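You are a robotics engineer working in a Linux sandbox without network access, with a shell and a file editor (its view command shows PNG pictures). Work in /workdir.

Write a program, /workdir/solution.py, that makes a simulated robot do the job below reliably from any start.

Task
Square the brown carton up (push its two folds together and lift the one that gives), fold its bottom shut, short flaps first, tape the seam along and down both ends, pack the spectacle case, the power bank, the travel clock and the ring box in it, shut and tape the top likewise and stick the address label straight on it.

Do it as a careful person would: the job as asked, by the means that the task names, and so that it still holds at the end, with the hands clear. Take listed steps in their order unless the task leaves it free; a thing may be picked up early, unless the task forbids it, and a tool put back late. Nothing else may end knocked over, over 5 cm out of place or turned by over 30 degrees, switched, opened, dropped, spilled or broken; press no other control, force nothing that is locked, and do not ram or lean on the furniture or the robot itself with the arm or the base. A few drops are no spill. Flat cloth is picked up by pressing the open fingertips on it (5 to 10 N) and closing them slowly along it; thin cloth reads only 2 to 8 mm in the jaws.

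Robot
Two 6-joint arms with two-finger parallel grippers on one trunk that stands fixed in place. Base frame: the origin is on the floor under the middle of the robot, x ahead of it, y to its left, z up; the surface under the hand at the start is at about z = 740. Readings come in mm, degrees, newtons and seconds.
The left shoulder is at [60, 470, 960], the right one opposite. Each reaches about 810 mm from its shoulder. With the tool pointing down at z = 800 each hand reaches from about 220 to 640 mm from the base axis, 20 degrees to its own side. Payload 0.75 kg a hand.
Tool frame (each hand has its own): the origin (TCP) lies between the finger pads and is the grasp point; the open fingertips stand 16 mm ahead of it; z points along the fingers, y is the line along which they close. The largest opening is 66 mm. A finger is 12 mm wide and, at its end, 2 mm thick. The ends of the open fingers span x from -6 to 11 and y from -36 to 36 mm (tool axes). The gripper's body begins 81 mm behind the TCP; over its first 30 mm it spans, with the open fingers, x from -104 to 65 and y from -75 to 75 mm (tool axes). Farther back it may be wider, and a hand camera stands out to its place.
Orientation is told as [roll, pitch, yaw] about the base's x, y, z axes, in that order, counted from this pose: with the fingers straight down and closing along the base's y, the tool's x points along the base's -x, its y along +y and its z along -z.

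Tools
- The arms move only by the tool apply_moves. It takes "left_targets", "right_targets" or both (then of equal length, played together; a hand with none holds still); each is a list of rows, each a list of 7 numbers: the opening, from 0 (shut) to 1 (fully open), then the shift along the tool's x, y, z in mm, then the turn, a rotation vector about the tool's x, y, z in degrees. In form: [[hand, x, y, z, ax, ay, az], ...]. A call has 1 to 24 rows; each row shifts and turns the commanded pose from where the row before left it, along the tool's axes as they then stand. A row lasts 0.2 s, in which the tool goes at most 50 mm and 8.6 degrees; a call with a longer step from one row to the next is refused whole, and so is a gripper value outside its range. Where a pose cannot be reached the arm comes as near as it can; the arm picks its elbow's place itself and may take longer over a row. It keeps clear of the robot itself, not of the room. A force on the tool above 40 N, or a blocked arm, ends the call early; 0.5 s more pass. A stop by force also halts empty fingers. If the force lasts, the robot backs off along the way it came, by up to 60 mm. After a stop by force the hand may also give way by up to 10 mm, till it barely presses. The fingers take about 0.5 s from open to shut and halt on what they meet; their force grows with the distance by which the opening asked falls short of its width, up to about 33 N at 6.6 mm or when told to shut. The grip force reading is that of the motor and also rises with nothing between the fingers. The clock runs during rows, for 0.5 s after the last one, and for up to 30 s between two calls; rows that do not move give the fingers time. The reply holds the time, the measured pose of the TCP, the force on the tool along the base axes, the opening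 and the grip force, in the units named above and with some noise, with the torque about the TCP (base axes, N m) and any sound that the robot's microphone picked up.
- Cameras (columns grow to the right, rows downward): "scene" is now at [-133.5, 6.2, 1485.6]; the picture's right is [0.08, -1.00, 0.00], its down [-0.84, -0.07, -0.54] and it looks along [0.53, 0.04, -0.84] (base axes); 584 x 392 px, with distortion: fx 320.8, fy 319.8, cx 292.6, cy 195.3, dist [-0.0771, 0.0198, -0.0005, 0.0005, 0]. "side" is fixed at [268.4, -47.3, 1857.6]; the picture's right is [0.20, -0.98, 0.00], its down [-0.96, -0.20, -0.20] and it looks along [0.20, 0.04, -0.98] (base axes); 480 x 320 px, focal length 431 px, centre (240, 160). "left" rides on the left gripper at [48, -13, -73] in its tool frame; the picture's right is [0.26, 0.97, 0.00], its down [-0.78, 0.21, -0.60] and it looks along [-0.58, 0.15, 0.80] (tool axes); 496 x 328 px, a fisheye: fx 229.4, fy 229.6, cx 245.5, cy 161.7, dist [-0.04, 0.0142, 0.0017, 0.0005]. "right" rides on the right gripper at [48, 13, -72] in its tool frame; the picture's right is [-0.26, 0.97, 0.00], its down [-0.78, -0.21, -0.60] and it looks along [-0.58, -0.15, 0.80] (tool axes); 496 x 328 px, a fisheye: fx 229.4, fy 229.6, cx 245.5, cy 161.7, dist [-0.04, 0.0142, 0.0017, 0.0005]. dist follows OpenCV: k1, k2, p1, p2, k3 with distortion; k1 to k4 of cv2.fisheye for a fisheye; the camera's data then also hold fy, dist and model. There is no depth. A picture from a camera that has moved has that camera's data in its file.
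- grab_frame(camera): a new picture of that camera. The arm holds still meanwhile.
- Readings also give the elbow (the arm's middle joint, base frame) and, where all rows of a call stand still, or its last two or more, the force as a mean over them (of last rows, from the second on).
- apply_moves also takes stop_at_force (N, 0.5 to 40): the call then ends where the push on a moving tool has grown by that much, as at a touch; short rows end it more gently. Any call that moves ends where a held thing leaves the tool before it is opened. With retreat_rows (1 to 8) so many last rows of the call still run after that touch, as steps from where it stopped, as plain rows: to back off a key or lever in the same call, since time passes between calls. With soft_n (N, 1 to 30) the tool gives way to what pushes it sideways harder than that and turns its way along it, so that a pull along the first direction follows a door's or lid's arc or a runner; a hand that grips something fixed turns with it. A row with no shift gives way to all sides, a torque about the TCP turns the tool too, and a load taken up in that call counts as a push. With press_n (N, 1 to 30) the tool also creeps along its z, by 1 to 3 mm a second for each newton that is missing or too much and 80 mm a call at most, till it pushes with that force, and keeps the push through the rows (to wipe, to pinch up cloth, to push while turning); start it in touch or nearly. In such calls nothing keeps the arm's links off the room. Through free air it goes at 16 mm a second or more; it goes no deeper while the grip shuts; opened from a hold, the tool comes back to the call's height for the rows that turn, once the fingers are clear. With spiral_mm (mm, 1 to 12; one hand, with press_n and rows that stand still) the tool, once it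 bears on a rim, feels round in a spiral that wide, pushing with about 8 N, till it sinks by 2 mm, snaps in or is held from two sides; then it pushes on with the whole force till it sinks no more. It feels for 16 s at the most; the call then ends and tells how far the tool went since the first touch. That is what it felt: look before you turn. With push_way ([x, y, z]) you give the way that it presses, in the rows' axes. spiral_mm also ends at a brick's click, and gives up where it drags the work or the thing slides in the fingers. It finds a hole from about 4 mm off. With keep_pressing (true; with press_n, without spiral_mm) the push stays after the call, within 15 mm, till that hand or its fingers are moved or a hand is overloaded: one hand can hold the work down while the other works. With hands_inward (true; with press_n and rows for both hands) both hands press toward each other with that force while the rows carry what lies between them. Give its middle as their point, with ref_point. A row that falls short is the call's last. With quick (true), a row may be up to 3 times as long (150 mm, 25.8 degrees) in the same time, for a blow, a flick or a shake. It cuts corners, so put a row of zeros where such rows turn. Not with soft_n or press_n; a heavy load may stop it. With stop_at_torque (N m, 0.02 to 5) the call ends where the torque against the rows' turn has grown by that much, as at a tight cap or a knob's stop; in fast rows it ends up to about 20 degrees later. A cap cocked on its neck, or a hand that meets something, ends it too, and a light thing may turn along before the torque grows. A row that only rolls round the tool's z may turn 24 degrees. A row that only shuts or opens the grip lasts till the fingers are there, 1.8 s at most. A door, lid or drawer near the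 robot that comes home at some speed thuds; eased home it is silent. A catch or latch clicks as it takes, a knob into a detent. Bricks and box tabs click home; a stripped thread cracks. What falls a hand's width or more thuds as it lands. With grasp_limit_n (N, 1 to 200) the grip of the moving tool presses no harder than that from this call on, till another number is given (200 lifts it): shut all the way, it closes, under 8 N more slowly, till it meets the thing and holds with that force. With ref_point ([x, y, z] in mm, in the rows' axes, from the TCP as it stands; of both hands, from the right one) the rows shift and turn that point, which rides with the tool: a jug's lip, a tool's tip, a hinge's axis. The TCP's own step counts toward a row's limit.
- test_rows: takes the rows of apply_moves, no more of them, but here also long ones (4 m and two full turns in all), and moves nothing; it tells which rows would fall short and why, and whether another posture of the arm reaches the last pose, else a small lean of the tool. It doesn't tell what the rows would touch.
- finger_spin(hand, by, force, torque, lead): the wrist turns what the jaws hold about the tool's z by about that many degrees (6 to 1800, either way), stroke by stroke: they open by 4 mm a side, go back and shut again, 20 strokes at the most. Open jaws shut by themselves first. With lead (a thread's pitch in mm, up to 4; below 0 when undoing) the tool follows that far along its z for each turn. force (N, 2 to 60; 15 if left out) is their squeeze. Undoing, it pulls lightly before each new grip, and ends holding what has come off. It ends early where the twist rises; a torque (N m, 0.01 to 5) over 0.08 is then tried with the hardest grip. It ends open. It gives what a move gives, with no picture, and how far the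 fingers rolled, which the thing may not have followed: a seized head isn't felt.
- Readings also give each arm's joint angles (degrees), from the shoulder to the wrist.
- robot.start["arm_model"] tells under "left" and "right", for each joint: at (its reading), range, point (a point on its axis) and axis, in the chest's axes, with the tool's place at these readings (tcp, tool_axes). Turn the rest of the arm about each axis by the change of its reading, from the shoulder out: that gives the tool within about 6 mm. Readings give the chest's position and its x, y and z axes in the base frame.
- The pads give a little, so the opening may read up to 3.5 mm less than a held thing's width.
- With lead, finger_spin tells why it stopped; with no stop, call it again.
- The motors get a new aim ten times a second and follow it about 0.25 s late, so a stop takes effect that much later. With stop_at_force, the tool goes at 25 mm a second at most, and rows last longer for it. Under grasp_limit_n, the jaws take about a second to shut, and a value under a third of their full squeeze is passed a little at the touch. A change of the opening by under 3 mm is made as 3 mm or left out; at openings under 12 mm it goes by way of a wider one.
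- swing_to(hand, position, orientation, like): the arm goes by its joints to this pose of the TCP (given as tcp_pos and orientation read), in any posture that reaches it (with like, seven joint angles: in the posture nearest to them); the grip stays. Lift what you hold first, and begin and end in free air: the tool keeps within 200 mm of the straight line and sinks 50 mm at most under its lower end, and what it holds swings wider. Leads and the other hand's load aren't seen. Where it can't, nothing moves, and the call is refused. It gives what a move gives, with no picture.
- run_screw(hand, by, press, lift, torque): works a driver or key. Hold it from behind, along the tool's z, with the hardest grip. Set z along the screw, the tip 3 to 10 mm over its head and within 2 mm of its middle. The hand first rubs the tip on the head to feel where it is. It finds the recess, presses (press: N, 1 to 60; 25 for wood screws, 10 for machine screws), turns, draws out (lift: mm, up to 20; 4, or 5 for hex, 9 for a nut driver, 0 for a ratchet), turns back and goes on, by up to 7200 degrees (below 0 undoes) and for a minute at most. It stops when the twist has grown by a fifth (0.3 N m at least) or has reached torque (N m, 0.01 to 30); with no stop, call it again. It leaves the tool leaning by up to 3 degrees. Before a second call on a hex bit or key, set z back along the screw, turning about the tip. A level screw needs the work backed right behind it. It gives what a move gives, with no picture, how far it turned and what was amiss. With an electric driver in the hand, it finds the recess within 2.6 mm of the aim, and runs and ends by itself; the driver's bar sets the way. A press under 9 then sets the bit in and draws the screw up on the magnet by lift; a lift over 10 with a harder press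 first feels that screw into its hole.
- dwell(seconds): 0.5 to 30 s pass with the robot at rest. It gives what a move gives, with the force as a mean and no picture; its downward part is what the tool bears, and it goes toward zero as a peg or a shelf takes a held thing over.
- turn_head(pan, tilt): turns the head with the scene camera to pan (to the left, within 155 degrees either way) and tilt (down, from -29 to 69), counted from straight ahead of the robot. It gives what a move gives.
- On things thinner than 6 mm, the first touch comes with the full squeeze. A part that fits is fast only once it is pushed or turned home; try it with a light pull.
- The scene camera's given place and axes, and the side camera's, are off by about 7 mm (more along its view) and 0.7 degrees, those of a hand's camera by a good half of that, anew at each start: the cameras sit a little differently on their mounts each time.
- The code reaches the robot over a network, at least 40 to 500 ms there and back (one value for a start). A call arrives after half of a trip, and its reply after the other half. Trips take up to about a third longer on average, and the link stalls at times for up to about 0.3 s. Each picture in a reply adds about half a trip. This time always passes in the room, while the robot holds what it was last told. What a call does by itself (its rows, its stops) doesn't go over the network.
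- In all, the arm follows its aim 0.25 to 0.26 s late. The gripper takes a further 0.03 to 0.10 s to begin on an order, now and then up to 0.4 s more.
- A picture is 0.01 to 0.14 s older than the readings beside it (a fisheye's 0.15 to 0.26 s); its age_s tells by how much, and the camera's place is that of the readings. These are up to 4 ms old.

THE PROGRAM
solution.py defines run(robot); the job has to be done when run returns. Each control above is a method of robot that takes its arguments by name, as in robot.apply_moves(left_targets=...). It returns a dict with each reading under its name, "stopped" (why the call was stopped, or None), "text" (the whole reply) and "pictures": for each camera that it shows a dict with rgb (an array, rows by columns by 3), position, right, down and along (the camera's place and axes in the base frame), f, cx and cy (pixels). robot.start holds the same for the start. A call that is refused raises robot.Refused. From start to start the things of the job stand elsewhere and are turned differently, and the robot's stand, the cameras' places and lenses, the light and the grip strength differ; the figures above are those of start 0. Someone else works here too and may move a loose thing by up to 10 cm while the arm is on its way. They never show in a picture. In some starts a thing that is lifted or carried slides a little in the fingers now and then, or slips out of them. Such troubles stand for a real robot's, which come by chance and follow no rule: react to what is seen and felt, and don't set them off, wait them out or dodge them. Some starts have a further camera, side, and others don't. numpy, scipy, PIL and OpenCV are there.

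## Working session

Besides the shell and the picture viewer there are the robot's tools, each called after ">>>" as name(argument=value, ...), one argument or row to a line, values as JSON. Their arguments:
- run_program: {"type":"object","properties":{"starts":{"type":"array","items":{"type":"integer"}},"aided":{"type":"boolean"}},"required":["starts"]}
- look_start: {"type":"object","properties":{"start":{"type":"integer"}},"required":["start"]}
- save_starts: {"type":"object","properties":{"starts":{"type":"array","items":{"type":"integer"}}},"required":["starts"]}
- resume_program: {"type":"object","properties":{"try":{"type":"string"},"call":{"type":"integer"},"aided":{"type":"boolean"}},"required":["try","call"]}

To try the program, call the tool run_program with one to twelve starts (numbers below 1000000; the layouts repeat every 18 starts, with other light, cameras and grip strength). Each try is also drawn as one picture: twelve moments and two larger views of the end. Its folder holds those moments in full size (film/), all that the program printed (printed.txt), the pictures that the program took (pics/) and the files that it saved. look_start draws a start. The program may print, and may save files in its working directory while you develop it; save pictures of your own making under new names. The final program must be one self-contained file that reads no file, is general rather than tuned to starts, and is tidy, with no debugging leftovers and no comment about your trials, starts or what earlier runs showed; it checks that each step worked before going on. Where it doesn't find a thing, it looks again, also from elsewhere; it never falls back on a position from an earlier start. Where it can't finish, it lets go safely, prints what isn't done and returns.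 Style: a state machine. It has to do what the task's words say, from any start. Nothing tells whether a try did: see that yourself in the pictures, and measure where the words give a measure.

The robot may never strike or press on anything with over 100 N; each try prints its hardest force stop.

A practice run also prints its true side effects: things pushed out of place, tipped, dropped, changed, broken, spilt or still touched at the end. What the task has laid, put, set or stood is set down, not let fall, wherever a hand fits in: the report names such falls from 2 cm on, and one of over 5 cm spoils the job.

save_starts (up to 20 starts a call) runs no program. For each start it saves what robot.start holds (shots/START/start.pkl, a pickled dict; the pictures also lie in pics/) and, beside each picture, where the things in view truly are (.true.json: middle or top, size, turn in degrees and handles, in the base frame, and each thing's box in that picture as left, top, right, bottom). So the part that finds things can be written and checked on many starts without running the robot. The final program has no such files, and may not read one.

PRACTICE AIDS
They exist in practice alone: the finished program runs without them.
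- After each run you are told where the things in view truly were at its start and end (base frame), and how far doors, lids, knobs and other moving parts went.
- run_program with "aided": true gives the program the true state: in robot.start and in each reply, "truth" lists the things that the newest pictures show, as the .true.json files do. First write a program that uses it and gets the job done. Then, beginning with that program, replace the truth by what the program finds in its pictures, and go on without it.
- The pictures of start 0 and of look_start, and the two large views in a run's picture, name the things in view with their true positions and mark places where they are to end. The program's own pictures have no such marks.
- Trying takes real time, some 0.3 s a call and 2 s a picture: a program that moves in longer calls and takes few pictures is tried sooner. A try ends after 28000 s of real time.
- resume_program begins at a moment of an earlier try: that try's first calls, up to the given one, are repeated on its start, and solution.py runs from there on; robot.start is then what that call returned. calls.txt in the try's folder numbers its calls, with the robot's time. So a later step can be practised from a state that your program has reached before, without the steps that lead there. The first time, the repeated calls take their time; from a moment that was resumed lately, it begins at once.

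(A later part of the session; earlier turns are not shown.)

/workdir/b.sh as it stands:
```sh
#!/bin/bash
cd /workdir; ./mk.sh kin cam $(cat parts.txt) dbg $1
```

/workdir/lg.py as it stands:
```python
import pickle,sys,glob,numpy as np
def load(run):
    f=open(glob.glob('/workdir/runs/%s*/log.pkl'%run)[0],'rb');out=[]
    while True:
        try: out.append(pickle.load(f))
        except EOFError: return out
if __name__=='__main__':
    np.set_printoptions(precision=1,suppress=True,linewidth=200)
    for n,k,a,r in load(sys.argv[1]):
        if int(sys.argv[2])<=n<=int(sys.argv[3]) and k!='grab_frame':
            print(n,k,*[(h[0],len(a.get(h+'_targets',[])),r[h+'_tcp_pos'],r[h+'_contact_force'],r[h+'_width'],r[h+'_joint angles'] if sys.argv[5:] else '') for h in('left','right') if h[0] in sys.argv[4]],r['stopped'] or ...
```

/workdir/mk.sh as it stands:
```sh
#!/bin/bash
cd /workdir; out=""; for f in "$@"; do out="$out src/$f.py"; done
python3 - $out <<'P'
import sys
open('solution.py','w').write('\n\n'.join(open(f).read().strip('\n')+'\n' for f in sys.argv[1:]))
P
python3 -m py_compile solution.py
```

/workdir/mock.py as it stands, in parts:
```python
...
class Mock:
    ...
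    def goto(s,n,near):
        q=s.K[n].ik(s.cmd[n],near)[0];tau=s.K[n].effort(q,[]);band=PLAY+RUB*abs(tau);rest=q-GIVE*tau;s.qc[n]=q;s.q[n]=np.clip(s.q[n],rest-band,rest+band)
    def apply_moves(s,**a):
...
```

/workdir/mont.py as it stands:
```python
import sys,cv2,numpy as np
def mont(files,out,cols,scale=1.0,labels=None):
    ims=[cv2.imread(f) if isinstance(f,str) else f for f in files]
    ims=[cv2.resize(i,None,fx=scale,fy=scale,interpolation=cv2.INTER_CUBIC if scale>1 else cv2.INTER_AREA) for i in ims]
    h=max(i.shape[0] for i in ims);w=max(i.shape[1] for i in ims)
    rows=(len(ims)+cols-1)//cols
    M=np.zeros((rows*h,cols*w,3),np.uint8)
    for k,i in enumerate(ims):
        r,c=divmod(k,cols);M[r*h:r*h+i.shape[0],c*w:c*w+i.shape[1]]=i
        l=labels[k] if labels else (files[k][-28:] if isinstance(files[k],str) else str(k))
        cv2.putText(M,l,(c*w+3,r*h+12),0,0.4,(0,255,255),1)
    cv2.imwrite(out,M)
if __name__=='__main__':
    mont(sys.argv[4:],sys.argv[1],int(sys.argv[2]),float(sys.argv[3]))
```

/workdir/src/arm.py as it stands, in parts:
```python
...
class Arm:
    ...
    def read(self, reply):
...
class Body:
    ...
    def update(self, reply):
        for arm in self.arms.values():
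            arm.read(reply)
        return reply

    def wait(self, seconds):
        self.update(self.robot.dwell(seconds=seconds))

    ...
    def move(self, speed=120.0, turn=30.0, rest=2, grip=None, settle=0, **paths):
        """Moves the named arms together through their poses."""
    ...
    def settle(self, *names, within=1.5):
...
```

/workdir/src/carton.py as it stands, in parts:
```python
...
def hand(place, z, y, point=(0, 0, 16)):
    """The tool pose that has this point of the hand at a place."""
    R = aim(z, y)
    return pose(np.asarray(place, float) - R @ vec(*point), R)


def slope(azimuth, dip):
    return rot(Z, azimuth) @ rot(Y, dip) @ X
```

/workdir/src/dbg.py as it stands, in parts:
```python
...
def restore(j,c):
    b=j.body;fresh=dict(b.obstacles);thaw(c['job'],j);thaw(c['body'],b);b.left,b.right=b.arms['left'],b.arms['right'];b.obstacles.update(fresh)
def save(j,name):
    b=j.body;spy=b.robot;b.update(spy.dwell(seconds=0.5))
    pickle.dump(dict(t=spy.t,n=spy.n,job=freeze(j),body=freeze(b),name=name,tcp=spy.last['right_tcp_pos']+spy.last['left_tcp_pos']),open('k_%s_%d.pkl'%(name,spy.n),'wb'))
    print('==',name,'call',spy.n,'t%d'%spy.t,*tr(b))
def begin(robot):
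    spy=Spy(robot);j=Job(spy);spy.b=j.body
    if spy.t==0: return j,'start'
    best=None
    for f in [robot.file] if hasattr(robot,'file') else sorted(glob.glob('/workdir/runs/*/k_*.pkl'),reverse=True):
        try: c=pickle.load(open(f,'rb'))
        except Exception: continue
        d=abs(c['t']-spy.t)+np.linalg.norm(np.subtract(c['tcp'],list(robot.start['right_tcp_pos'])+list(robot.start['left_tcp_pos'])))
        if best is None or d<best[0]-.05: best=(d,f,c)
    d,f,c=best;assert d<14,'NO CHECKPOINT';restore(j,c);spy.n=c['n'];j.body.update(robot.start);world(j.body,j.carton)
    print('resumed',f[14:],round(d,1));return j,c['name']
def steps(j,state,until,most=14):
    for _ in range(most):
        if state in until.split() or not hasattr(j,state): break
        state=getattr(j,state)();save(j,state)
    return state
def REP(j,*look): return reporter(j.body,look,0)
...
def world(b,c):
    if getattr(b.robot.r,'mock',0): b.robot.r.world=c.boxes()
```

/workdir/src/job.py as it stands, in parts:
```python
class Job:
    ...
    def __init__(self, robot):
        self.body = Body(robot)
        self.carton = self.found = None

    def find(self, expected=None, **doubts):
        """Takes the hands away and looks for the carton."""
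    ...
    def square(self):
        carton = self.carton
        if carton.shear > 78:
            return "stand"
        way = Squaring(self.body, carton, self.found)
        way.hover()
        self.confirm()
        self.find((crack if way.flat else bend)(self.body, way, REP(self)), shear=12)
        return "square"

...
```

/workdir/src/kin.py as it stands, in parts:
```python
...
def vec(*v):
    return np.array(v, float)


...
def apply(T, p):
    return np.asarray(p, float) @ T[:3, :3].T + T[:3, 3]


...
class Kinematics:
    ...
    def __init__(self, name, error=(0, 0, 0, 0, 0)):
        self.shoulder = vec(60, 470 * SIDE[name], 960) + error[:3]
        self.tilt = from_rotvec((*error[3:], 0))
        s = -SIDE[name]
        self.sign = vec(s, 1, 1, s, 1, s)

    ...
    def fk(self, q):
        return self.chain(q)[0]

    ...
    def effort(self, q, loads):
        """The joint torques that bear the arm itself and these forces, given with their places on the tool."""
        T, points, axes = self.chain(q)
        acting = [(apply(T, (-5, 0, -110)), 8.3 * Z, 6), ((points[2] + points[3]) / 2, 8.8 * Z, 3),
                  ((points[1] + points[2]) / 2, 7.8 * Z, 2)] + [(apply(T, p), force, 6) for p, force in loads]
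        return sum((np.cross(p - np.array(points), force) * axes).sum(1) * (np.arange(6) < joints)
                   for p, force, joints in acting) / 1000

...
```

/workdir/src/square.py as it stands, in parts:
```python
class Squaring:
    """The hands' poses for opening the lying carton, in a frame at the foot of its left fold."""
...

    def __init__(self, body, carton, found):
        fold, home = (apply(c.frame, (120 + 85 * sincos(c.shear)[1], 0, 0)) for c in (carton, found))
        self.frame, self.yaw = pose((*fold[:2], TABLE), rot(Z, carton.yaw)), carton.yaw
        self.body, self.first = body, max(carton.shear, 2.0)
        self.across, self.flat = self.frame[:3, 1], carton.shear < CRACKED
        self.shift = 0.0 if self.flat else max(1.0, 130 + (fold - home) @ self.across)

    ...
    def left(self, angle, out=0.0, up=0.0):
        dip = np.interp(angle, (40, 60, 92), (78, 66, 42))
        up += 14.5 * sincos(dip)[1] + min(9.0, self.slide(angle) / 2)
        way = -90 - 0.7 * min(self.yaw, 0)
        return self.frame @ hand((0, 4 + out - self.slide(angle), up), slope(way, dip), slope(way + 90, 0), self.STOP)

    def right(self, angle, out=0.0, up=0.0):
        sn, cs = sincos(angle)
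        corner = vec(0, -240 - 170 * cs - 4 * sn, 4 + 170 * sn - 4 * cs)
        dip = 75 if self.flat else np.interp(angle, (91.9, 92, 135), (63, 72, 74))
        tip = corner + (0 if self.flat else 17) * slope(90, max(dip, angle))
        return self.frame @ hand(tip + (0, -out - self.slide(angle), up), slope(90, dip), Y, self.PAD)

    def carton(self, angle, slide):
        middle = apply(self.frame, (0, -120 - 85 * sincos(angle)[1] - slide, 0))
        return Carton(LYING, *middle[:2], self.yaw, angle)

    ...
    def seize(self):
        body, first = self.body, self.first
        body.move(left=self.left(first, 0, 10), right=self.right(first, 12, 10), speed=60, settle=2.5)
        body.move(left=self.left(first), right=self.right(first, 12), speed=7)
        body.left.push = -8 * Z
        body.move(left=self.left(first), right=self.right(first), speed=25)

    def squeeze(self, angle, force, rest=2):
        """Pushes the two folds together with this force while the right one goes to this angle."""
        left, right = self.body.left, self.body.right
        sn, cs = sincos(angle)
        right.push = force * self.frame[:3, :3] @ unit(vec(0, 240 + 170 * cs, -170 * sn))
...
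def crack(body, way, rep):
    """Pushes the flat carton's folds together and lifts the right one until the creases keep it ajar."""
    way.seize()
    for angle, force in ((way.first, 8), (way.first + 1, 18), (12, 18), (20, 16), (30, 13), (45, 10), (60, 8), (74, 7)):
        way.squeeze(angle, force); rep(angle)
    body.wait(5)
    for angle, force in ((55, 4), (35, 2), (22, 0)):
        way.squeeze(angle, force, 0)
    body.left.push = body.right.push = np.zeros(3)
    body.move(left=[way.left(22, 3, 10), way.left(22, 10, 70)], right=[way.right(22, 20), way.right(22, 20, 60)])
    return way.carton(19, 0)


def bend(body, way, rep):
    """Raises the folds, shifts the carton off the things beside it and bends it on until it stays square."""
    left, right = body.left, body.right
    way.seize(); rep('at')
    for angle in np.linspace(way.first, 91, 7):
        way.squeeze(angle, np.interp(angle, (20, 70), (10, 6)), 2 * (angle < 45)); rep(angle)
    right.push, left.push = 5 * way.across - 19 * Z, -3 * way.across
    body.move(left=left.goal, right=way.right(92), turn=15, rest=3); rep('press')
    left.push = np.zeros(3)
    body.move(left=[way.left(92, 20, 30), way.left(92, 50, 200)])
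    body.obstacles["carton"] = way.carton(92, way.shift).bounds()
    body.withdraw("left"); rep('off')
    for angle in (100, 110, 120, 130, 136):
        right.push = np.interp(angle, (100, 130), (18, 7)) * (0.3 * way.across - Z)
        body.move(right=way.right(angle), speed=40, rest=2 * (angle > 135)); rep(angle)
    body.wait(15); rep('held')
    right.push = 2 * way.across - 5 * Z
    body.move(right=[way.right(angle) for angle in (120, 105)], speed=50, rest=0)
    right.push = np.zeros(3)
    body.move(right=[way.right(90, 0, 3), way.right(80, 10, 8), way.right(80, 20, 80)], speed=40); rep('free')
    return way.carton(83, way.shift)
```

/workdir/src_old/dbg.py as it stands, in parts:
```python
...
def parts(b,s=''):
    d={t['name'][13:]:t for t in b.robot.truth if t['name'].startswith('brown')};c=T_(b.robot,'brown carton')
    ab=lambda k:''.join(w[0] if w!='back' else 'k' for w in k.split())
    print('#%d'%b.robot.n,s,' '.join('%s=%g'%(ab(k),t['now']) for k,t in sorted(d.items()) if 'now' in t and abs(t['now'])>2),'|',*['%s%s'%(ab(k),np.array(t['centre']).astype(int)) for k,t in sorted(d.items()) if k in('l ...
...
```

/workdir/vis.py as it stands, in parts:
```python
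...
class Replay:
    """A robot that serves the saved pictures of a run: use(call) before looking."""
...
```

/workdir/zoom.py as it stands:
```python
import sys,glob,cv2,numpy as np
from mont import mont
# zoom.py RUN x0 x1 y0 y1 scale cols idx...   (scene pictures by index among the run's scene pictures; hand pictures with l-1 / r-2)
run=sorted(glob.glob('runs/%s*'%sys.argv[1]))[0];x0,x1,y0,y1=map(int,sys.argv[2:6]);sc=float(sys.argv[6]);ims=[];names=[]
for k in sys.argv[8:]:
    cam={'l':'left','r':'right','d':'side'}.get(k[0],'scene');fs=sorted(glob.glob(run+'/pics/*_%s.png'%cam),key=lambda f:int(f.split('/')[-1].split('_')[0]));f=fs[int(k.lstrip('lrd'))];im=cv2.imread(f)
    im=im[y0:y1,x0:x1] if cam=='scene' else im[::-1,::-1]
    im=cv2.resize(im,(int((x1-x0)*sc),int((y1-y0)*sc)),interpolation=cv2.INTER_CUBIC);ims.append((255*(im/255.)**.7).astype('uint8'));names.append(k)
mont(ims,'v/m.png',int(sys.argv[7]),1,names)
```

```bash
cd /workdir
cat > lg2.py <<'P'
from vis import *
import sys
r=Replay(sys.argv[1]);b=r.b
for n,k,a,x in r.log:
    if int(sys.argv[2])<=n<=int(sys.argv[3]) and k!='grab_frame':
        b.update(x);o=[]
        for h in('left','right'):
            m=b.arms[h];pt=vec(*eval(sys.argv[4+(h=='right')])) if sys.argv[4:] else vec(0,0,16)
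            o+=[apply(m.T,pt).round().astype(int),'lag',(apply(m.kin.fk(x[h]['goal']+m.offset),pt)-apply(m.T,pt)).round().astype(int),'F',m.force.round().astype(int),'P',x[h]['load'].round().astype(int),'|']
        print(n,*o)
P
python3 lg2.py 069_start0 57 71 -6,0,16 0,-33,16; echo; python3 lg2.py 069_start12 57 71 -6,0,16 0,-33,16;echo; python3 lg2.py 069_start2 57 71 -6,0,16 0,-33,16
```

```text
57 [495 137 753] lag [-1  1  0] F [ 5 -3 -1] P [0 0 0] | [ 454 -286  756] lag [1 0 0] F [-2 -1 -2] P [0 0 0] |
58 [493 137 744] lag [ 0  1 -1] F [ 2 -1  0] P [0 0 0] | [ 455 -285  747] lag [ 0 -1 -1] F [-3  0 -1] P [0 0 0] |
59 [494 138 744] lag [ 0  1 -1] F [-3  2  4] P [ 0  0 -8] | [ 454 -276  745] lag [3 1 1] F [-8 -1 -1] P [0 0 0] |
60 [493 136 744] lag [ 0  3 -1] F [0 7 1] P [-1 -6 -8] | [ 455 -272  745] lag [ 1 -2  0] F [-1 -8 -4] P [1 8 0] |
61 [494 137 744] lag [ 0  1 -1] F [-2 18  1] P [ -1 -13  -8] | [ 453 -270  746] lag [ 3 -4  3] F [ -1 -18  -6] P [ 2 18  0] |
62 [494 138 744] lag [ 0  0 -1] F [ 5 11  6] P [ -1 -13  -8] | [ 451 -268  771] lag [ 6 -4  5] F [  1 -12  -1] P [ 2 18 -2] |
63 [494 139 744] lag [-1 -1 -1] F [ 1 11  7] P [ -1 -11  -8] | [ 453 -264  794] lag [ 4 -1  5] F [ -1 -14   0] P [ 1 16 -2] |
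64 [495 140 744] lag [-2 -2 -1] F [-6 15  6] P [-1 -9 -8] | [ 455 -259  821] lag [3 5 5] F [ -7 -17  -1] P [ 1 13 -3] |
65 [500 149 744] lag [ -6 -11  -1] F [ 6 11 10] P [-1 -7 -8] | [ 464 -241  859] lag [-4 14  3] F [  0 -20   3] P [ 1  9 -3] |
66 [497 142 747] lag [-4 -3 -1] F [-3  8  4] P [ 0 -5 -8] | [ 462 -190  891] lag [ 1 -3 -2] F [ 0 -5  4] P [ 1  7 -3] |
67 [497 143 749] lag [-3 -4 -1] F [-1  8  6] P [ 0 -4 -8] | [ 470 -156  914] lag [-3  1 -8] F [ 0 -8  7] P [ 1  6 -3] |
68 [497 143 749] lag [-3 -4 -1] F [-2  8  7] P [ 0 -4 -8] | [ 469 -155  914] lag [-2  0 -7] F [ 5 -5  8] P [ 1  6 -3] |
69 [491 135 746] lag [ 2  4 -1] F [-12   8   8] P [ 0 -3 -8] | [ 462 -188  897] lag [  0 -17 -16] F [11  9  8] P [ 0  4 -2] |
70 [492 134 744] lag [ 2  4 -1] F [-11   8   7] P [ 0 -1 -8] | [ 460 -212  875] lag [ -1 -34 -37] F [ 6 11 20] P [0 2 0] |
71 [492 135 744] lag [ 2  3 -1] F [-2  2  1] P [ 0  0 -8] | [ 463 -217  863] lag [ -6 -47 -59] F [-5 -4  1] P [0 0 0] |

58 [336 185 755] lag [ 0  0 -2] F [-2  1 -1] P [0 0 0] | [ 416 -234  758] lag [-1  1 -2] F [-4 -2 -1] P [0 0 0] |
59 [335 185 744] lag [ 0  0 -1] F [0 0 0] P [0 0 0] | [ 416 -234  748] lag [ 0  1 -2] F [-4 -2  0] P [0 0 0] |
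60 [336 186 744] lag [ 0 -1 -1] F [ 2 -1  8] P [ 0  0 -8] | [ 413 -222  748] lag [ 1  1 -2] F [-4 -4  1] P [0 0 0] |
61 [336 182 745] lag [ 0  3 -2] F [-1  6 -2] P [ 1 -5 -8] | [ 413 -216  749] lag [ 1 -5 -3] F [-2 -7 -2] P [-2  8  0] |
62 [336 183 745] lag [ 0  2 -2] F [ 1 13  1] P [  2 -12  -8] | [ 412 -216  749] lag [ 2 -6  0] F [  3 -18  -6] P [-3 18  0] |
63 [336 183 745] lag [ 0  2 -2] F [ 0 10  5] P [  2 -12  -8] | [ 407 -215  771] lag [ 6 -4  4] F [  2 -13  -2] P [-3 18 -2] |
64 [336 184 745] lag [ 0  1 -2] F [5 7 6] P [  2 -11  -8] | [ 405 -209  796] lag [ 6 -4  3] F [ -5 -14  -1] P [-3 16 -2] |
65 [336 185 744] lag [ 0  0 -1] F [-2  7  3] P [ 2 -9 -8] | [ 405 -196  825] lag [ 5 -5  1] F [ 0 -8  0] P [-2 12 -3] |
66 [335 185 745] lag [ 0  0 -1] F [4 1 6] P [ 1 -7 -8] | [ 400 -170  862] lag [ 4 -5  0] F [ 2 -3  3] P [-2  9 -3] |
67 [335 185 747] lag [ 0  0 -1] F [-1  4  6] P [ 1 -5 -8] | [ 391 -137  889] lag [ 7 -5  0] F [ -8 -10  -2] P [-1  7 -3] |
68 [335 186 749] lag [ 0 -1 -1] F [-4 11 10] P [ 1 -4 -8] | [384 -99 908] lag [ 7 -5 -2] F [-7 -8 -3] P [-1  6 -3] |
69 [335 186 749] lag [ 0 -1 -1] F [-3 10 10] P [ 1 -4 -8] | [385 -99 908] lag [ 6 -5 -2] F [-2 -3  0] P [-1  6 -3] |
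70 [336 185 747] lag [ 0  0 -1] F [-2  4  4] P [ 0 -3 -8] | [ 399 -150  880] lag [ 2 -4  1] F [12 10 -2] P [-1  4 -2] |
71 [336 185 744] lag [ 0  0 -1] F [-6  8  9] P [ 0 -1 -8] | [ 408 -191  840] lag [ 0 -2 -1] F [1 1 5] P [0 2 0] |

58 [523 123 754] lag [-2  0 -1] F [0 0 0] P [0 0 0] | [ 318 -250  757] lag [ 0 -1 -1] F [2 1 0] P [0 0 0] |
59 [519 123 752] lag [2 0 1] F [ 2 -1  0] P [0 0 0] | [ 318 -250  757] lag [-1 -1 -1] F [2 1 0] P [0 0 0] |
60 [520 123 746] lag [ 1  0 -3] F [11 -5  0] P [0 0 0] | [ 317 -252  747] lag [ 1  1 -1] F [-4 -2 -2] P [0 0 0] |
61 [520 123 744] lag [ 1  0 -1] F [-4  2  4] P [ 0  0 -8] | [ 322 -241  746] lag [1 0 0] F [1 0 0] P [0 0 0] |
62 [516 120 744] lag [ 5  3 -1] F [-5 11  4] P [-3 -5 -8] | [ 325 -240  747] lag [-2  0 -1] F [-3 -7 -7] P [4 7 0] |
63 [516 121 744] lag [ 5  2 -1] F [ 7 14  4] P [ -6 -11  -8] | [ 324 -239  748] lag [-1 -2  1] F [ -6 -13  -8] P [ 9 16  0] |
64 [516 121 744] lag [ 5  2 -1] F [14  5  8] P [ -6 -11  -8] | [ 325 -237  774] lag [ 0 -1  2] F [-2 -9 -2] P [ 9 16 -2] |
65 [518 123 744] lag [ 3  0 -1] F [ 3 11  5] P [ -5 -10  -8] | [ 326 -234  795] lag [1 1 3] F [ -5 -11   0] P [ 8 14 -2] |
66 [520 126 744] lag [ 1 -3 -1] F [ 4 11  5] P [-4 -8 -8] | [ 331 -227  820] lag [2 5 6] F [ -4 -12   2] P [ 6 11 -3] |
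67 [530 138 745] lag [ -9 -15  -1] F [ 6 11  6] P [-3 -6 -8] | [ 344 -208  855] lag [1 9 6] F [-10 -17   0] P [ 5  8 -3] |
68 [538 151 746] lag [-17 -29  -1] F [-10   6   1] P [-2 -4 -8] | [ 358 -191  879] lag [ 4 22 10] F [4 4 2] P [ 3  6 -3] |
```

View /workdir/runs/069_start0/film.png

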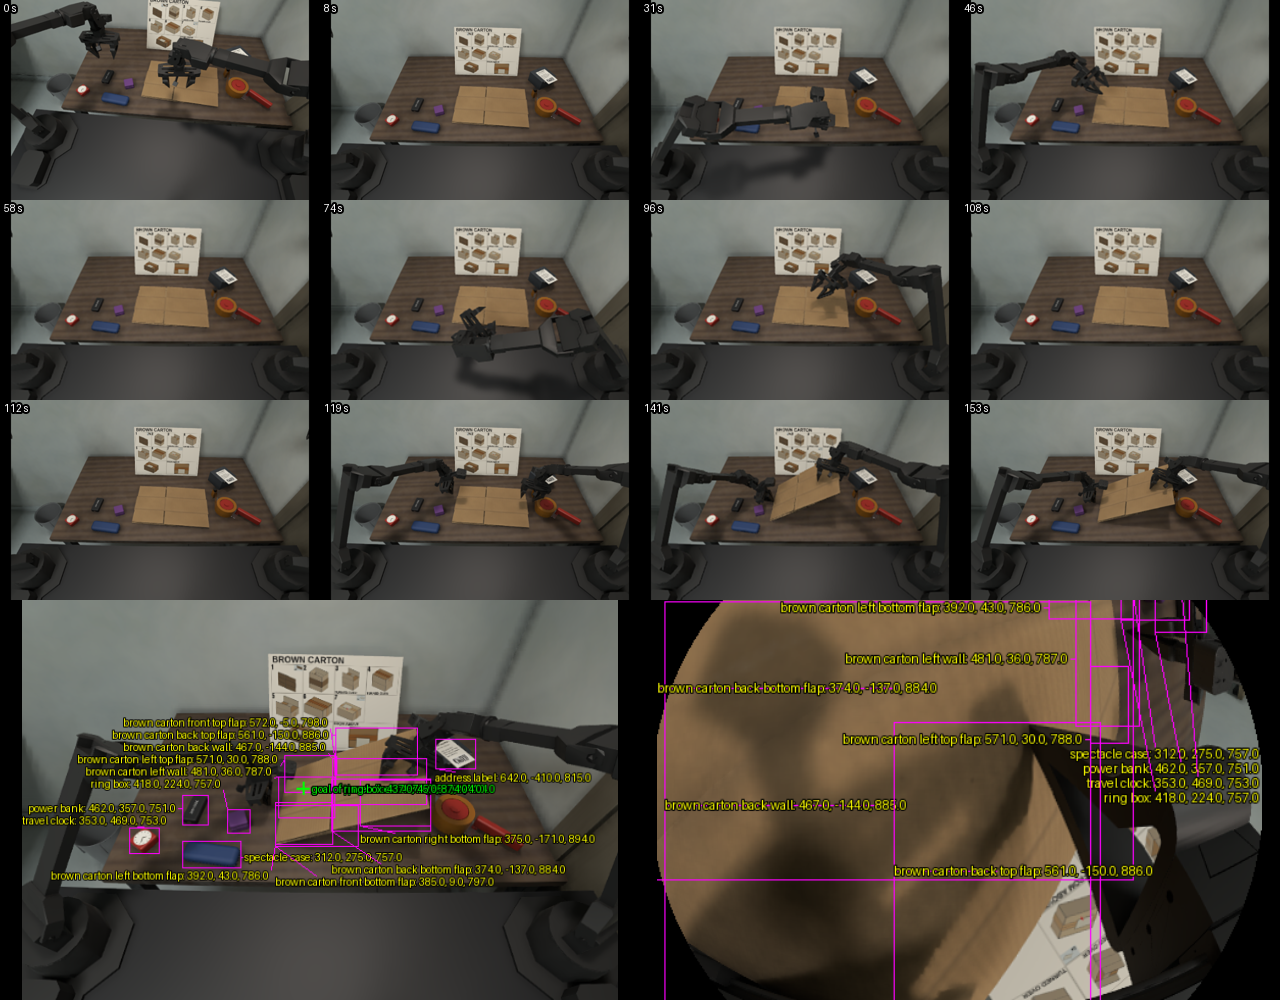

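```bash
cd /workdir && python3 - <<'P'
s=open('src/square.py').read()
s=s.replace("def __init__(self, body, carton, found):","def __init__(self, body, carton, found, tries):")
s=s.replace("        self.shift = 0.0 if","        self.height = (0.7, -0.8, 2.2, -2.3)[tries % 4]\n        self.shift = 0.0 if")
old=s[s.index("        corner = vec(0, -240"):s.index("        return self.frame @ hand(tip +")]
new='''        crease = vec(0, -240 - 170 * cs, 4 + 170 * sn)
        dip = 75 if self.flat else np.interp(angle, (91.9, 92, 135), (63, 72, 74))
        tip = crease + (self.height * Z if self.flat else vec(0, -4 * sn, -4 * cs) + 17 * slope(90, max(dip, angle)))
'''
s=s.replace(old,new)
s=s.replace('''        body.left.push = -8 * Z
        body.move(left=self.left(first), right=self.right(first), speed=25)
''','''        body.left.push = -8 * Z
        body.settle("right", within=1.0)
        body.move(left=self.left(first), right=self.right(first), speed=25)

    def span(self):
        return np.linalg.norm(apply(self.body.left.T, self.STOP) - apply(self.body.right.T, self.PAD))
''')
old=s[s.index("    way.seize()\n    for angle, force in ((way.first, 8)"):s.index("def bend(")]
new='''    way.seize()
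    way.squeeze(way.first, 8)
    way.squeeze(way.first, 19)
    span = way.span(); print('  z', apply(body.left.T, way.STOP)[2].round(1), apply(body.right.T, way.PAD)[2].round(1), span.round(1))
    way.squeeze(13, 20); print(round(span - way.span(), 1), end=' ')
    way.squeeze(24, 18); print(round(span - way.span(), 1))
    if span - way.span() > 4:
        for angle, force in ((34, 13), (45, 10), (60, 8), (74, 7)):
            way.squeeze(angle, force)
        body.wait(5)
        ease = (55, 4), (35, 2), (22, 0)
    else:
        ease = (13, 12), (way.first, 8), (way.first, 0)
    for angle, force in ease:
        way.squeeze(angle, force, 0)
    body.left.push = body.right.push = np.zeros(3)
    body.move(left=[way.left(angle, 3, 10), way.left(angle, 10, 70)], right=[way.right(angle, 20), way.right(angle, 20, 60)])
    return way.carton(angle, 0)


'''
s=s.replace(old,new)
open('src/square.py','w').write(s)
s=open('src/job.py').read()
s=s.replace("Squaring(self.body, carton, self.found)","Squaring(self.body, carton, self.found, self.tries[\"square\"] - 1)").replace("        self.carton = self.found = None\n","        self.carton = self.found = None\n        self.tries = collections.Counter()\n")
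open('src/job.py','w').write(s)
s=open('src/kin.py').read();open('src/kin.py','w').write('import collections\n'+s)
s=open('src/dbg.py').read()
s=s.replace("        state=getattr(j,state)();save(j,state)\n","""        j.tries[state]+=1
        try: state=getattr(j,state)()
        except Failed as e: print('FAILED',state,e,'call',j.body.robot.n);return
        save(j,state)
""").replace("b.obstacles.update(fresh)","b.obstacles.update(fresh);j.tries=collections.Counter(j.tries)")
open('src/dbg.py','w').write(s)
P
cat > src/e30.py <<'P'
def run(robot):
    j,s=begin(robot);steps(j,s,'stand')
P
./b.sh e30 && python3 mock.py 069_start0 53 | head -20
```

```text
resumed 069_start0/k_square_53.pkl 0.4
  see 475 -70 -5 2 0.99/104
  z 739.1 756.8 360.4
-2.9 -5.9
  see 475 -70 -5 2 0.99/112
== square call 69 t141 2 ([476, 19, 742], -95, 0)
  see 475 -70 -5 2 0.97/101
  z 739.1 755.4 360.4
-2.7 -5.7
  see 475 -70 -5 2 0.99/112
== square call 85 t169 2 ([476, 19, 742], -95, 0)
  see 475 -70 -5 2 0.97/102
  z 739.1 758.4 360.5
-3.0 -6.1
  see 475 -70 -5 2 0.99/112
== square call 101 t197 2 ([476, 19, 742], -95, 0)
  see 475 -70 -5 2 0.97/101
  z 739.0 754.0 360.4
-2.6 -5.4
  see 475 -70 -5 2 0.99/112
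```

```bash
cd /workdir && python3 - <<'P'
s=open('mock.py').read()
s=s.replace("tau=s.K[n].effort(q,[])","a=getattr(s,'body',None) and s.body.arms[n];tau=s.K[n].effort(q,[(a.contact,a.load),(a.middle,a.weight*Z)] if a else [])")
open('mock.py','w').write(s)
s=open('src/dbg.py').read()
s=s.replace("spy.b=j.body\n","spy.b=j.body\n    if getattr(robot,'mock',0): robot.body=j.body\n")
open('src/dbg.py','w').write(s)
P
./b.sh e30 && python3 mock.py 069_start0 53 | head -20
```

```text
resumed 069_start0/k_square_53.pkl 0.4
  see 475 -70 -5 2 0.99/104
  z 743.3 751.1 413.3
2.5 8.4
  see 475 -64 -5 22 0.98/121
== square call 74 t155 2 ([476, 19, 742], -95, 0)
  see 475 -64 -5 22 0.98/110
  see 470 -125 -5 83 0.97/117
== square call 101 t220 2 ([476, 19, 742], -95, 0)
== stand call 102 t220 2 ([476, 19, 742], -95, 0)
mock done t=220 calls=51
```

>>> resume_program(
  try="069_start0",
  call=53,
)

```text
start 0: the program crashed; ended at 113 s after 0 calls; force stops 0; side effects: none; picture: runs/070_start0/film.png
truly, at the start (base frame, mm): brown carton middle [476.0, 19.0, 742.0], turned -95.0 degrees; spectacle case middle [312.0, 275.0, 757.0], turned -97.0 degrees; brown carton inside top [432.0, 23.0, 828.0], turned -95.0 degrees; power bank middle [462.0, 357.0, 751.0], turned 173.0 degrees; travel clock middle [353.0, 469.0, 753.0], turned 147.0 degrees; ring box middle [418.0, 224.0, 757.0], turned -161.0 degrees; address label middle [642.0, -410.0, 815.0], turned -60.0 degrees; brown carton front bottom flap middle [383.0, 27.0, 742.0], turned to 0.0 degrees (shut 90.0, open 0.0); brown carton back bottom flap middle [369.0, -142.0, 752.0], turned to 0.0 degrees (shut 90.0, open 0.0); brown carton left bottom flap middle [389.0, 62.0,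 749.0], turned to 0.0 degrees (shut 90.0, open 0.0); brown carton back wall middle [462.0, -150.0, 752.0], turned to 178.0 degrees (shut 90.0, open 0.0); brown carton left wall middle [479.0, 54.0, 749.0], turned to 2.0 degrees (shut 90.0, open 0.0); brown carton front top flap middle [570.0, 12.0, 742.0], turned to 0.0 degrees (shut 90.0, open 0.0); brown carton left top flap middle [569.0, 47.0, 749.0], turned to 0.0 degrees (shut 90.0, open 0.0); brown carton back top flap middle [556.0, -157.0, 752.0], turned to 0.0 degrees (shut 90.0, open 0.0); red tape gun middle [421.0, -398.0, 769.0], turned 49.0 degrees
truly, at the end (base frame, mm): brown carton middle [476.0, 19.0, 742.0], turned -95.0 degrees; spectacle case middle [312.0, 275.0, 757.0], turned -97.0 degrees; brown carton inside top [432.0, 23.0, 828.0], turned -95.0 degrees; power bank middle [462.0, 357.0, 751.0], turned 173.0 degrees; travel clock middle [353.0, 469.0, 753.0], turned 147.0 degrees; ring box middle [418.0, 224.0, 757.0], turned -161.0 degrees; address label middle [642.0, -410.0, 815.0], turned -60.0 degrees
truly, parts that move: brown carton front bottom flap turns from 90 (shut) to 0 (open) degrees: 0 at the start, 0 to 0 on the way, 0 at the end; brown carton back bottom flap turns from 90 (shut) to 0 (open) degrees: 0 at the start, 0 to 0 on the way, 0 at the end; brown carton left bottom flap turns from 90 (shut) to 0 (open) degrees: 0 at the start, 0 to 0 on the way, 0 at the end; brown carton back wall turns from 90 (shut) to 0 (open) degrees: 178 at the start, 178 to 178 on the way, 178 at the end; brown carton left wall turns from 90 (shut) to 0 (open) degrees: 2 at the start, 2 to 2 on the way, 2 at the end; brown carton front top flap turns from 90 (shut) to 0 (open) degrees: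 0 at the start, 0 to 0 on the way, 0 at the end; brown carton left top flap turns from 90 (shut) to 0 (open) degrees: 0 at the start, 0 to 0 on the way, 0 at the end; brown carton back top flap turns from 90 (shut) to 0 (open) degrees: 0 at the start, 0 to 0 on the way, 0 at the end
Traceback (most recent call last):
  File "solution.py", line 1319, in run
    j,s=begin(robot);steps(j,s,'stand')
        ~~~~~^^^^^^^
  File "solution.py", line 1292, in begin
    d,f,c=best;assert d<14,'NO CHECKPOINT';restore(j,c);spy.n=c['n'];j.body.update(robot.start);world(j.body,j.carton)
    ^^^^^
TypeError: cannot unpack non-iterable NoneType object
```

>>> resume_program(
  try="069_start2",
  call=53,
)

```text
start 2: the program crashed; ended at 124 s after 0 calls; force stops 0; side effects: none; picture: runs/071_start2/film.png
truly, at the start (base frame, mm): spectacle case middle [355.0, 240.0, 757.0], turned 14.0 degrees; brown carton inside top [424.0, 34.0, 828.0], turned -119.0 degrees; power bank middle [434.0, 351.0, 751.0], turned 99.0 degrees; travel clock middle [560.0, 360.0, 753.0], turned -4.0 degrees; ring box middle [549.0, 258.0, 757.0], turned -47.0 degrees; address label middle [664.0, -377.0, 815.0], turned -115.0 degrees; brown carton back bottom flap middle [298.0, -90.0, 752.0], turned to 0.0 degrees (shut 90.0, open 0.0); brown carton back wall middle [380.0, -136.0, 752.0], turned to 178.0 degrees (shut 90.0, open 0.0); brown carton front bottom flap middle [381.0, 58.0, 742.0], turned to 0.0 degrees (shut 90.0, open 0.0); brown carton left bottom flap middle [402.0, 87.0, 749.0], turned to 0.0 degrees (shut 90.0, open 0.0); brown carton left wall middle [480.0, 43.0, 749.0], turned to 2.0 degrees (shut 90.0, open 0.0); brown carton back top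 flap middle [462.0, -181.0, 752.0], turned to 0.0 degrees (shut 90.0, open 0.0); brown carton front top flap middle [545.0, -33.0, 742.0], turned to 0.0 degrees (shut 90.0, open 0.0); brown carton left top flap middle [559.0, -1.0, 749.0], turned to 0.0 degrees (shut 90.0, open 0.0)
truly, at the end (base frame, mm): spectacle case middle [355.0, 240.0, 757.0], turned 14.0 degrees; brown carton inside top [424.0, 34.0, 828.0], turned -119.0 degrees; power bank middle [434.0, 351.0, 751.0], turned 99.0 degrees; travel clock middle [560.0, 360.0, 753.0], turned -4.0 degrees; ring box middle [549.0, 258.0, 757.0], turned -47.0 degrees; address label middle [664.0, -377.0, 815.0], turned -115.0 degrees
truly, parts that move: brown carton back bottom flap turns from 90 (shut) to 0 (open) degrees: 0 at the start, 0 to 0 on the way, 0 at the end; brown carton back wall turns from 90 (shut) to 0 (open) degrees: 178 at the start, 178 to 178 on the way, 178 at the end; brown carton front bottom flap turns from 90 (shut) to 0 (open) degrees: 0 at the start, 0 to 0 on the way, 0 at the end; brown carton left bottom flap turns from 90 (shut) to 0 (open) degrees: 0 at the start, 0 to 0 on the way, 0 at the end; brown carton left wall turns from 90 (shut) to 0 (open) degrees: 2 at the start, 2 to 2 on the way, 2 at the end; brown carton back top flap turns from 90 (shut) to 0 (open) degrees: 0 at the start, 0 to 0 on the way, 0 at the end; brown carton front top flap turns from 90 (shut) to 0 (open) degrees: 0 at the start, 0 to 0 on the way, 0 at the end; brown carton left top flap turns from 90 (shut) to 0 (open) degrees: 0 at the start, 0 to 0 on the way, 0 at the end
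Traceback (most recent call last):
  File "solution.py", line 1319, in run
    j,s=begin(robot);steps(j,s,'stand')
        ~~~~~^^^^^^^
  File "solution.py", line 1292, in begin
    d,f,c=best;assert d<14,'NO CHECKPOINT';restore(j,c);spy.n=c['n'];j.body.update(robot.start);world(j.body,j.carton)
    ^^^^^
TypeError: cannot unpack non-iterable NoneType object
```

```bash
cd /workdir && sed -i "s/if hasattr(robot,'file') else/if type(robot).__name__=='Mock' else/; s/if getattr(robot,'mock',0): robot.body/if type(robot).__name__=='Mock': robot.body/; s/if getattr(b.robot.r,'mock',0):/if type(b.robot.r).__name__=='Mock':/" src/dbg.py && ./b.sh e30 && python3 mock.py 069_start0 53 | tail -2
```

```text
== stand call 102 t220 2 ([476, 19, 742], -95, 0)
mock done t=220 calls=51
```

>>> resume_program(
  try="069_start0",
  call=53,
)

```text
start 0: the program ran to its end; ended at 240 s after 58 calls; force stops 0; side effects: none; picture: runs/072_start0/film.png
truly, at the start (base frame, mm): brown carton middle [476.0, 19.0, 742.0], turned -95.0 degrees; spectacle case middle [312.0, 275.0, 757.0], turned -97.0 degrees; brown carton inside top [432.0, 23.0, 828.0], turned -95.0 degrees; power bank middle [462.0, 357.0, 751.0], turned 173.0 degrees; travel clock middle [353.0, 469.0, 753.0], turned 147.0 degrees; ring box middle [418.0, 224.0, 757.0], turned -161.0 degrees; address label middle [642.0, -410.0, 815.0], turned -60.0 degrees; brown carton front bottom flap middle [383.0, 27.0, 742.0], turned to 0.0 degrees (shut 90.0, open 0.0); brown carton back bottom flap middle [369.0, -142.0, 752.0], turned to 0.0 degrees (shut 90.0, open 0.0); brown carton left bottom flap middle [389.0, 62.0, 749.0], turned to 0.0 degrees (shut 90.0, open 0.0); brown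 carton back wall middle [462.0, -150.0, 752.0], turned to 178.0 degrees (shut 90.0, open 0.0); brown carton left wall middle [479.0, 54.0, 749.0], turned to 2.0 degrees (shut 90.0, open 0.0); brown carton front top flap middle [570.0, 12.0, 742.0], turned to 0.0 degrees (shut 90.0, open 0.0); brown carton left top flap middle [569.0, 47.0, 749.0], turned to 0.0 degrees (shut 90.0, open 0.0); brown carton back top flap middle [556.0, -157.0, 752.0], turned to 0.0 degrees (shut 90.0, open 0.0); red tape gun middle [421.0, -398.0, 769.0], turned 49.0 degrees
truly, at the end (base frame, mm): brown carton middle [470.0, -104.0, 742.0], turned -95.0 degrees; spectacle case middle [312.0, 275.0, 757.0], turned -97.0 degrees; brown carton inside top [426.0, -100.0, 828.0], turned -95.0 degrees; power bank middle [462.0, 357.0, 751.0], turned 173.0 degrees; travel clock middle [353.0, 469.0, 753.0], turned 147.0 degrees; ring box middle [418.0, 224.0, 757.0], turned -161.0 degrees; address label middle [642.0, -410.0, 815.0], turned -60.0 degrees
truly, parts that move: brown carton front bottom flap turns from 90 (shut) to 0 (open) degrees: 0 at the start, 0 to 0.1 on the way, 0.1 at the end; brown carton back bottom flap turns from 90 (shut) to 0 (open) degrees: 0 at the start, 0 to 0 on the way, 0 at the end; brown carton left bottom flap turns from 90 (shut) to 0 (open) degrees: 0 at the start, 0 to 0 on the way, 0 at the end; brown carton back wall turns from 90 (shut) to 0 (open) degrees: 178 at the start, 45.2 to 178 on the way, 86.3 at the end; brown carton left wall turns from 90 (shut) to 0 (open) degrees: 2 at the start, 2 to 134.8 on the way, 108.8 at the end; brown carton front top flap turns from 90 (shut) to 0 (open) degrees: 0 at the start, 0 to 0.1 on the way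, 0.1 at the end; brown carton left top flap turns from 90 (shut) to 0 (open) degrees: 0 at the start, 0 to 0 on the way, 0 at the end; brown carton back top flap turns from 90 (shut) to 0 (open) degrees: 0 at the start, 0 to 0 on the way, 0 at the end
resumed 069_start0/k_square_53.pkl 0.3
  see 474 -70 -5 2 0.92/97
  z 744.0 749.8 408.6
1.7 7.8
  see 476 -58 -5 24 0.98/118
== square call 79 t166  None
  see 476 -58 -5 24 0.90/102
  see 475 -102 -5 94 0.68/84
== square call 110 t239  None
== stand call 111 t240  None
```

```bash
cd /workdir; ls runs/069_start12/pics | grep -v json | tr '\n' ' '; ls runs/052*/pics | grep -v json | tr '\n' ' '; python3 zoom.py 069_start12 380 584 60 260 3 3 -1 r0 r1 r2 r3 r4
```

```text
000_left.png 000_right.png 000_scene.png 000_side.png 006_scene.png 012_left.png 017_left.png 021_left.png 026_left.png 030_left.png 034_left.png 042_right.png 047_right.png 051_right.png 056_right.png 060_right.png 064_right.png 067_scene.png 069_scene.png 075_scene.png 098_scene.png 102_scene.png 131_scene.png 138_scene.png 150_scene.png 156_scene.png 167_scene.png 170_scene.png 182_scene.png 187_scene.png 197_scene.png 202_scene.png 205_scene.png 220_scene.png 224_scene.png 192_scene.png 194_scene.png 196_scene.png 198_scene.png 200_scene.png 202_scene.png 204_scene.png 205_left.png 207_left.png 209_scene.png 211_scene.png 213_scene.png 216_scene.png 217_left.png 219_left.png 221_left.png 222_scene.png 225_scene.png 227_scene.png 229_scene.png 231_scene.png 233_scene.png 235_scene.png 237_scene.png 238_left.png 241_scene.png 243_scene.png 245_scene.png 247_scene.png 249_scene.png 251_scene.png 
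```

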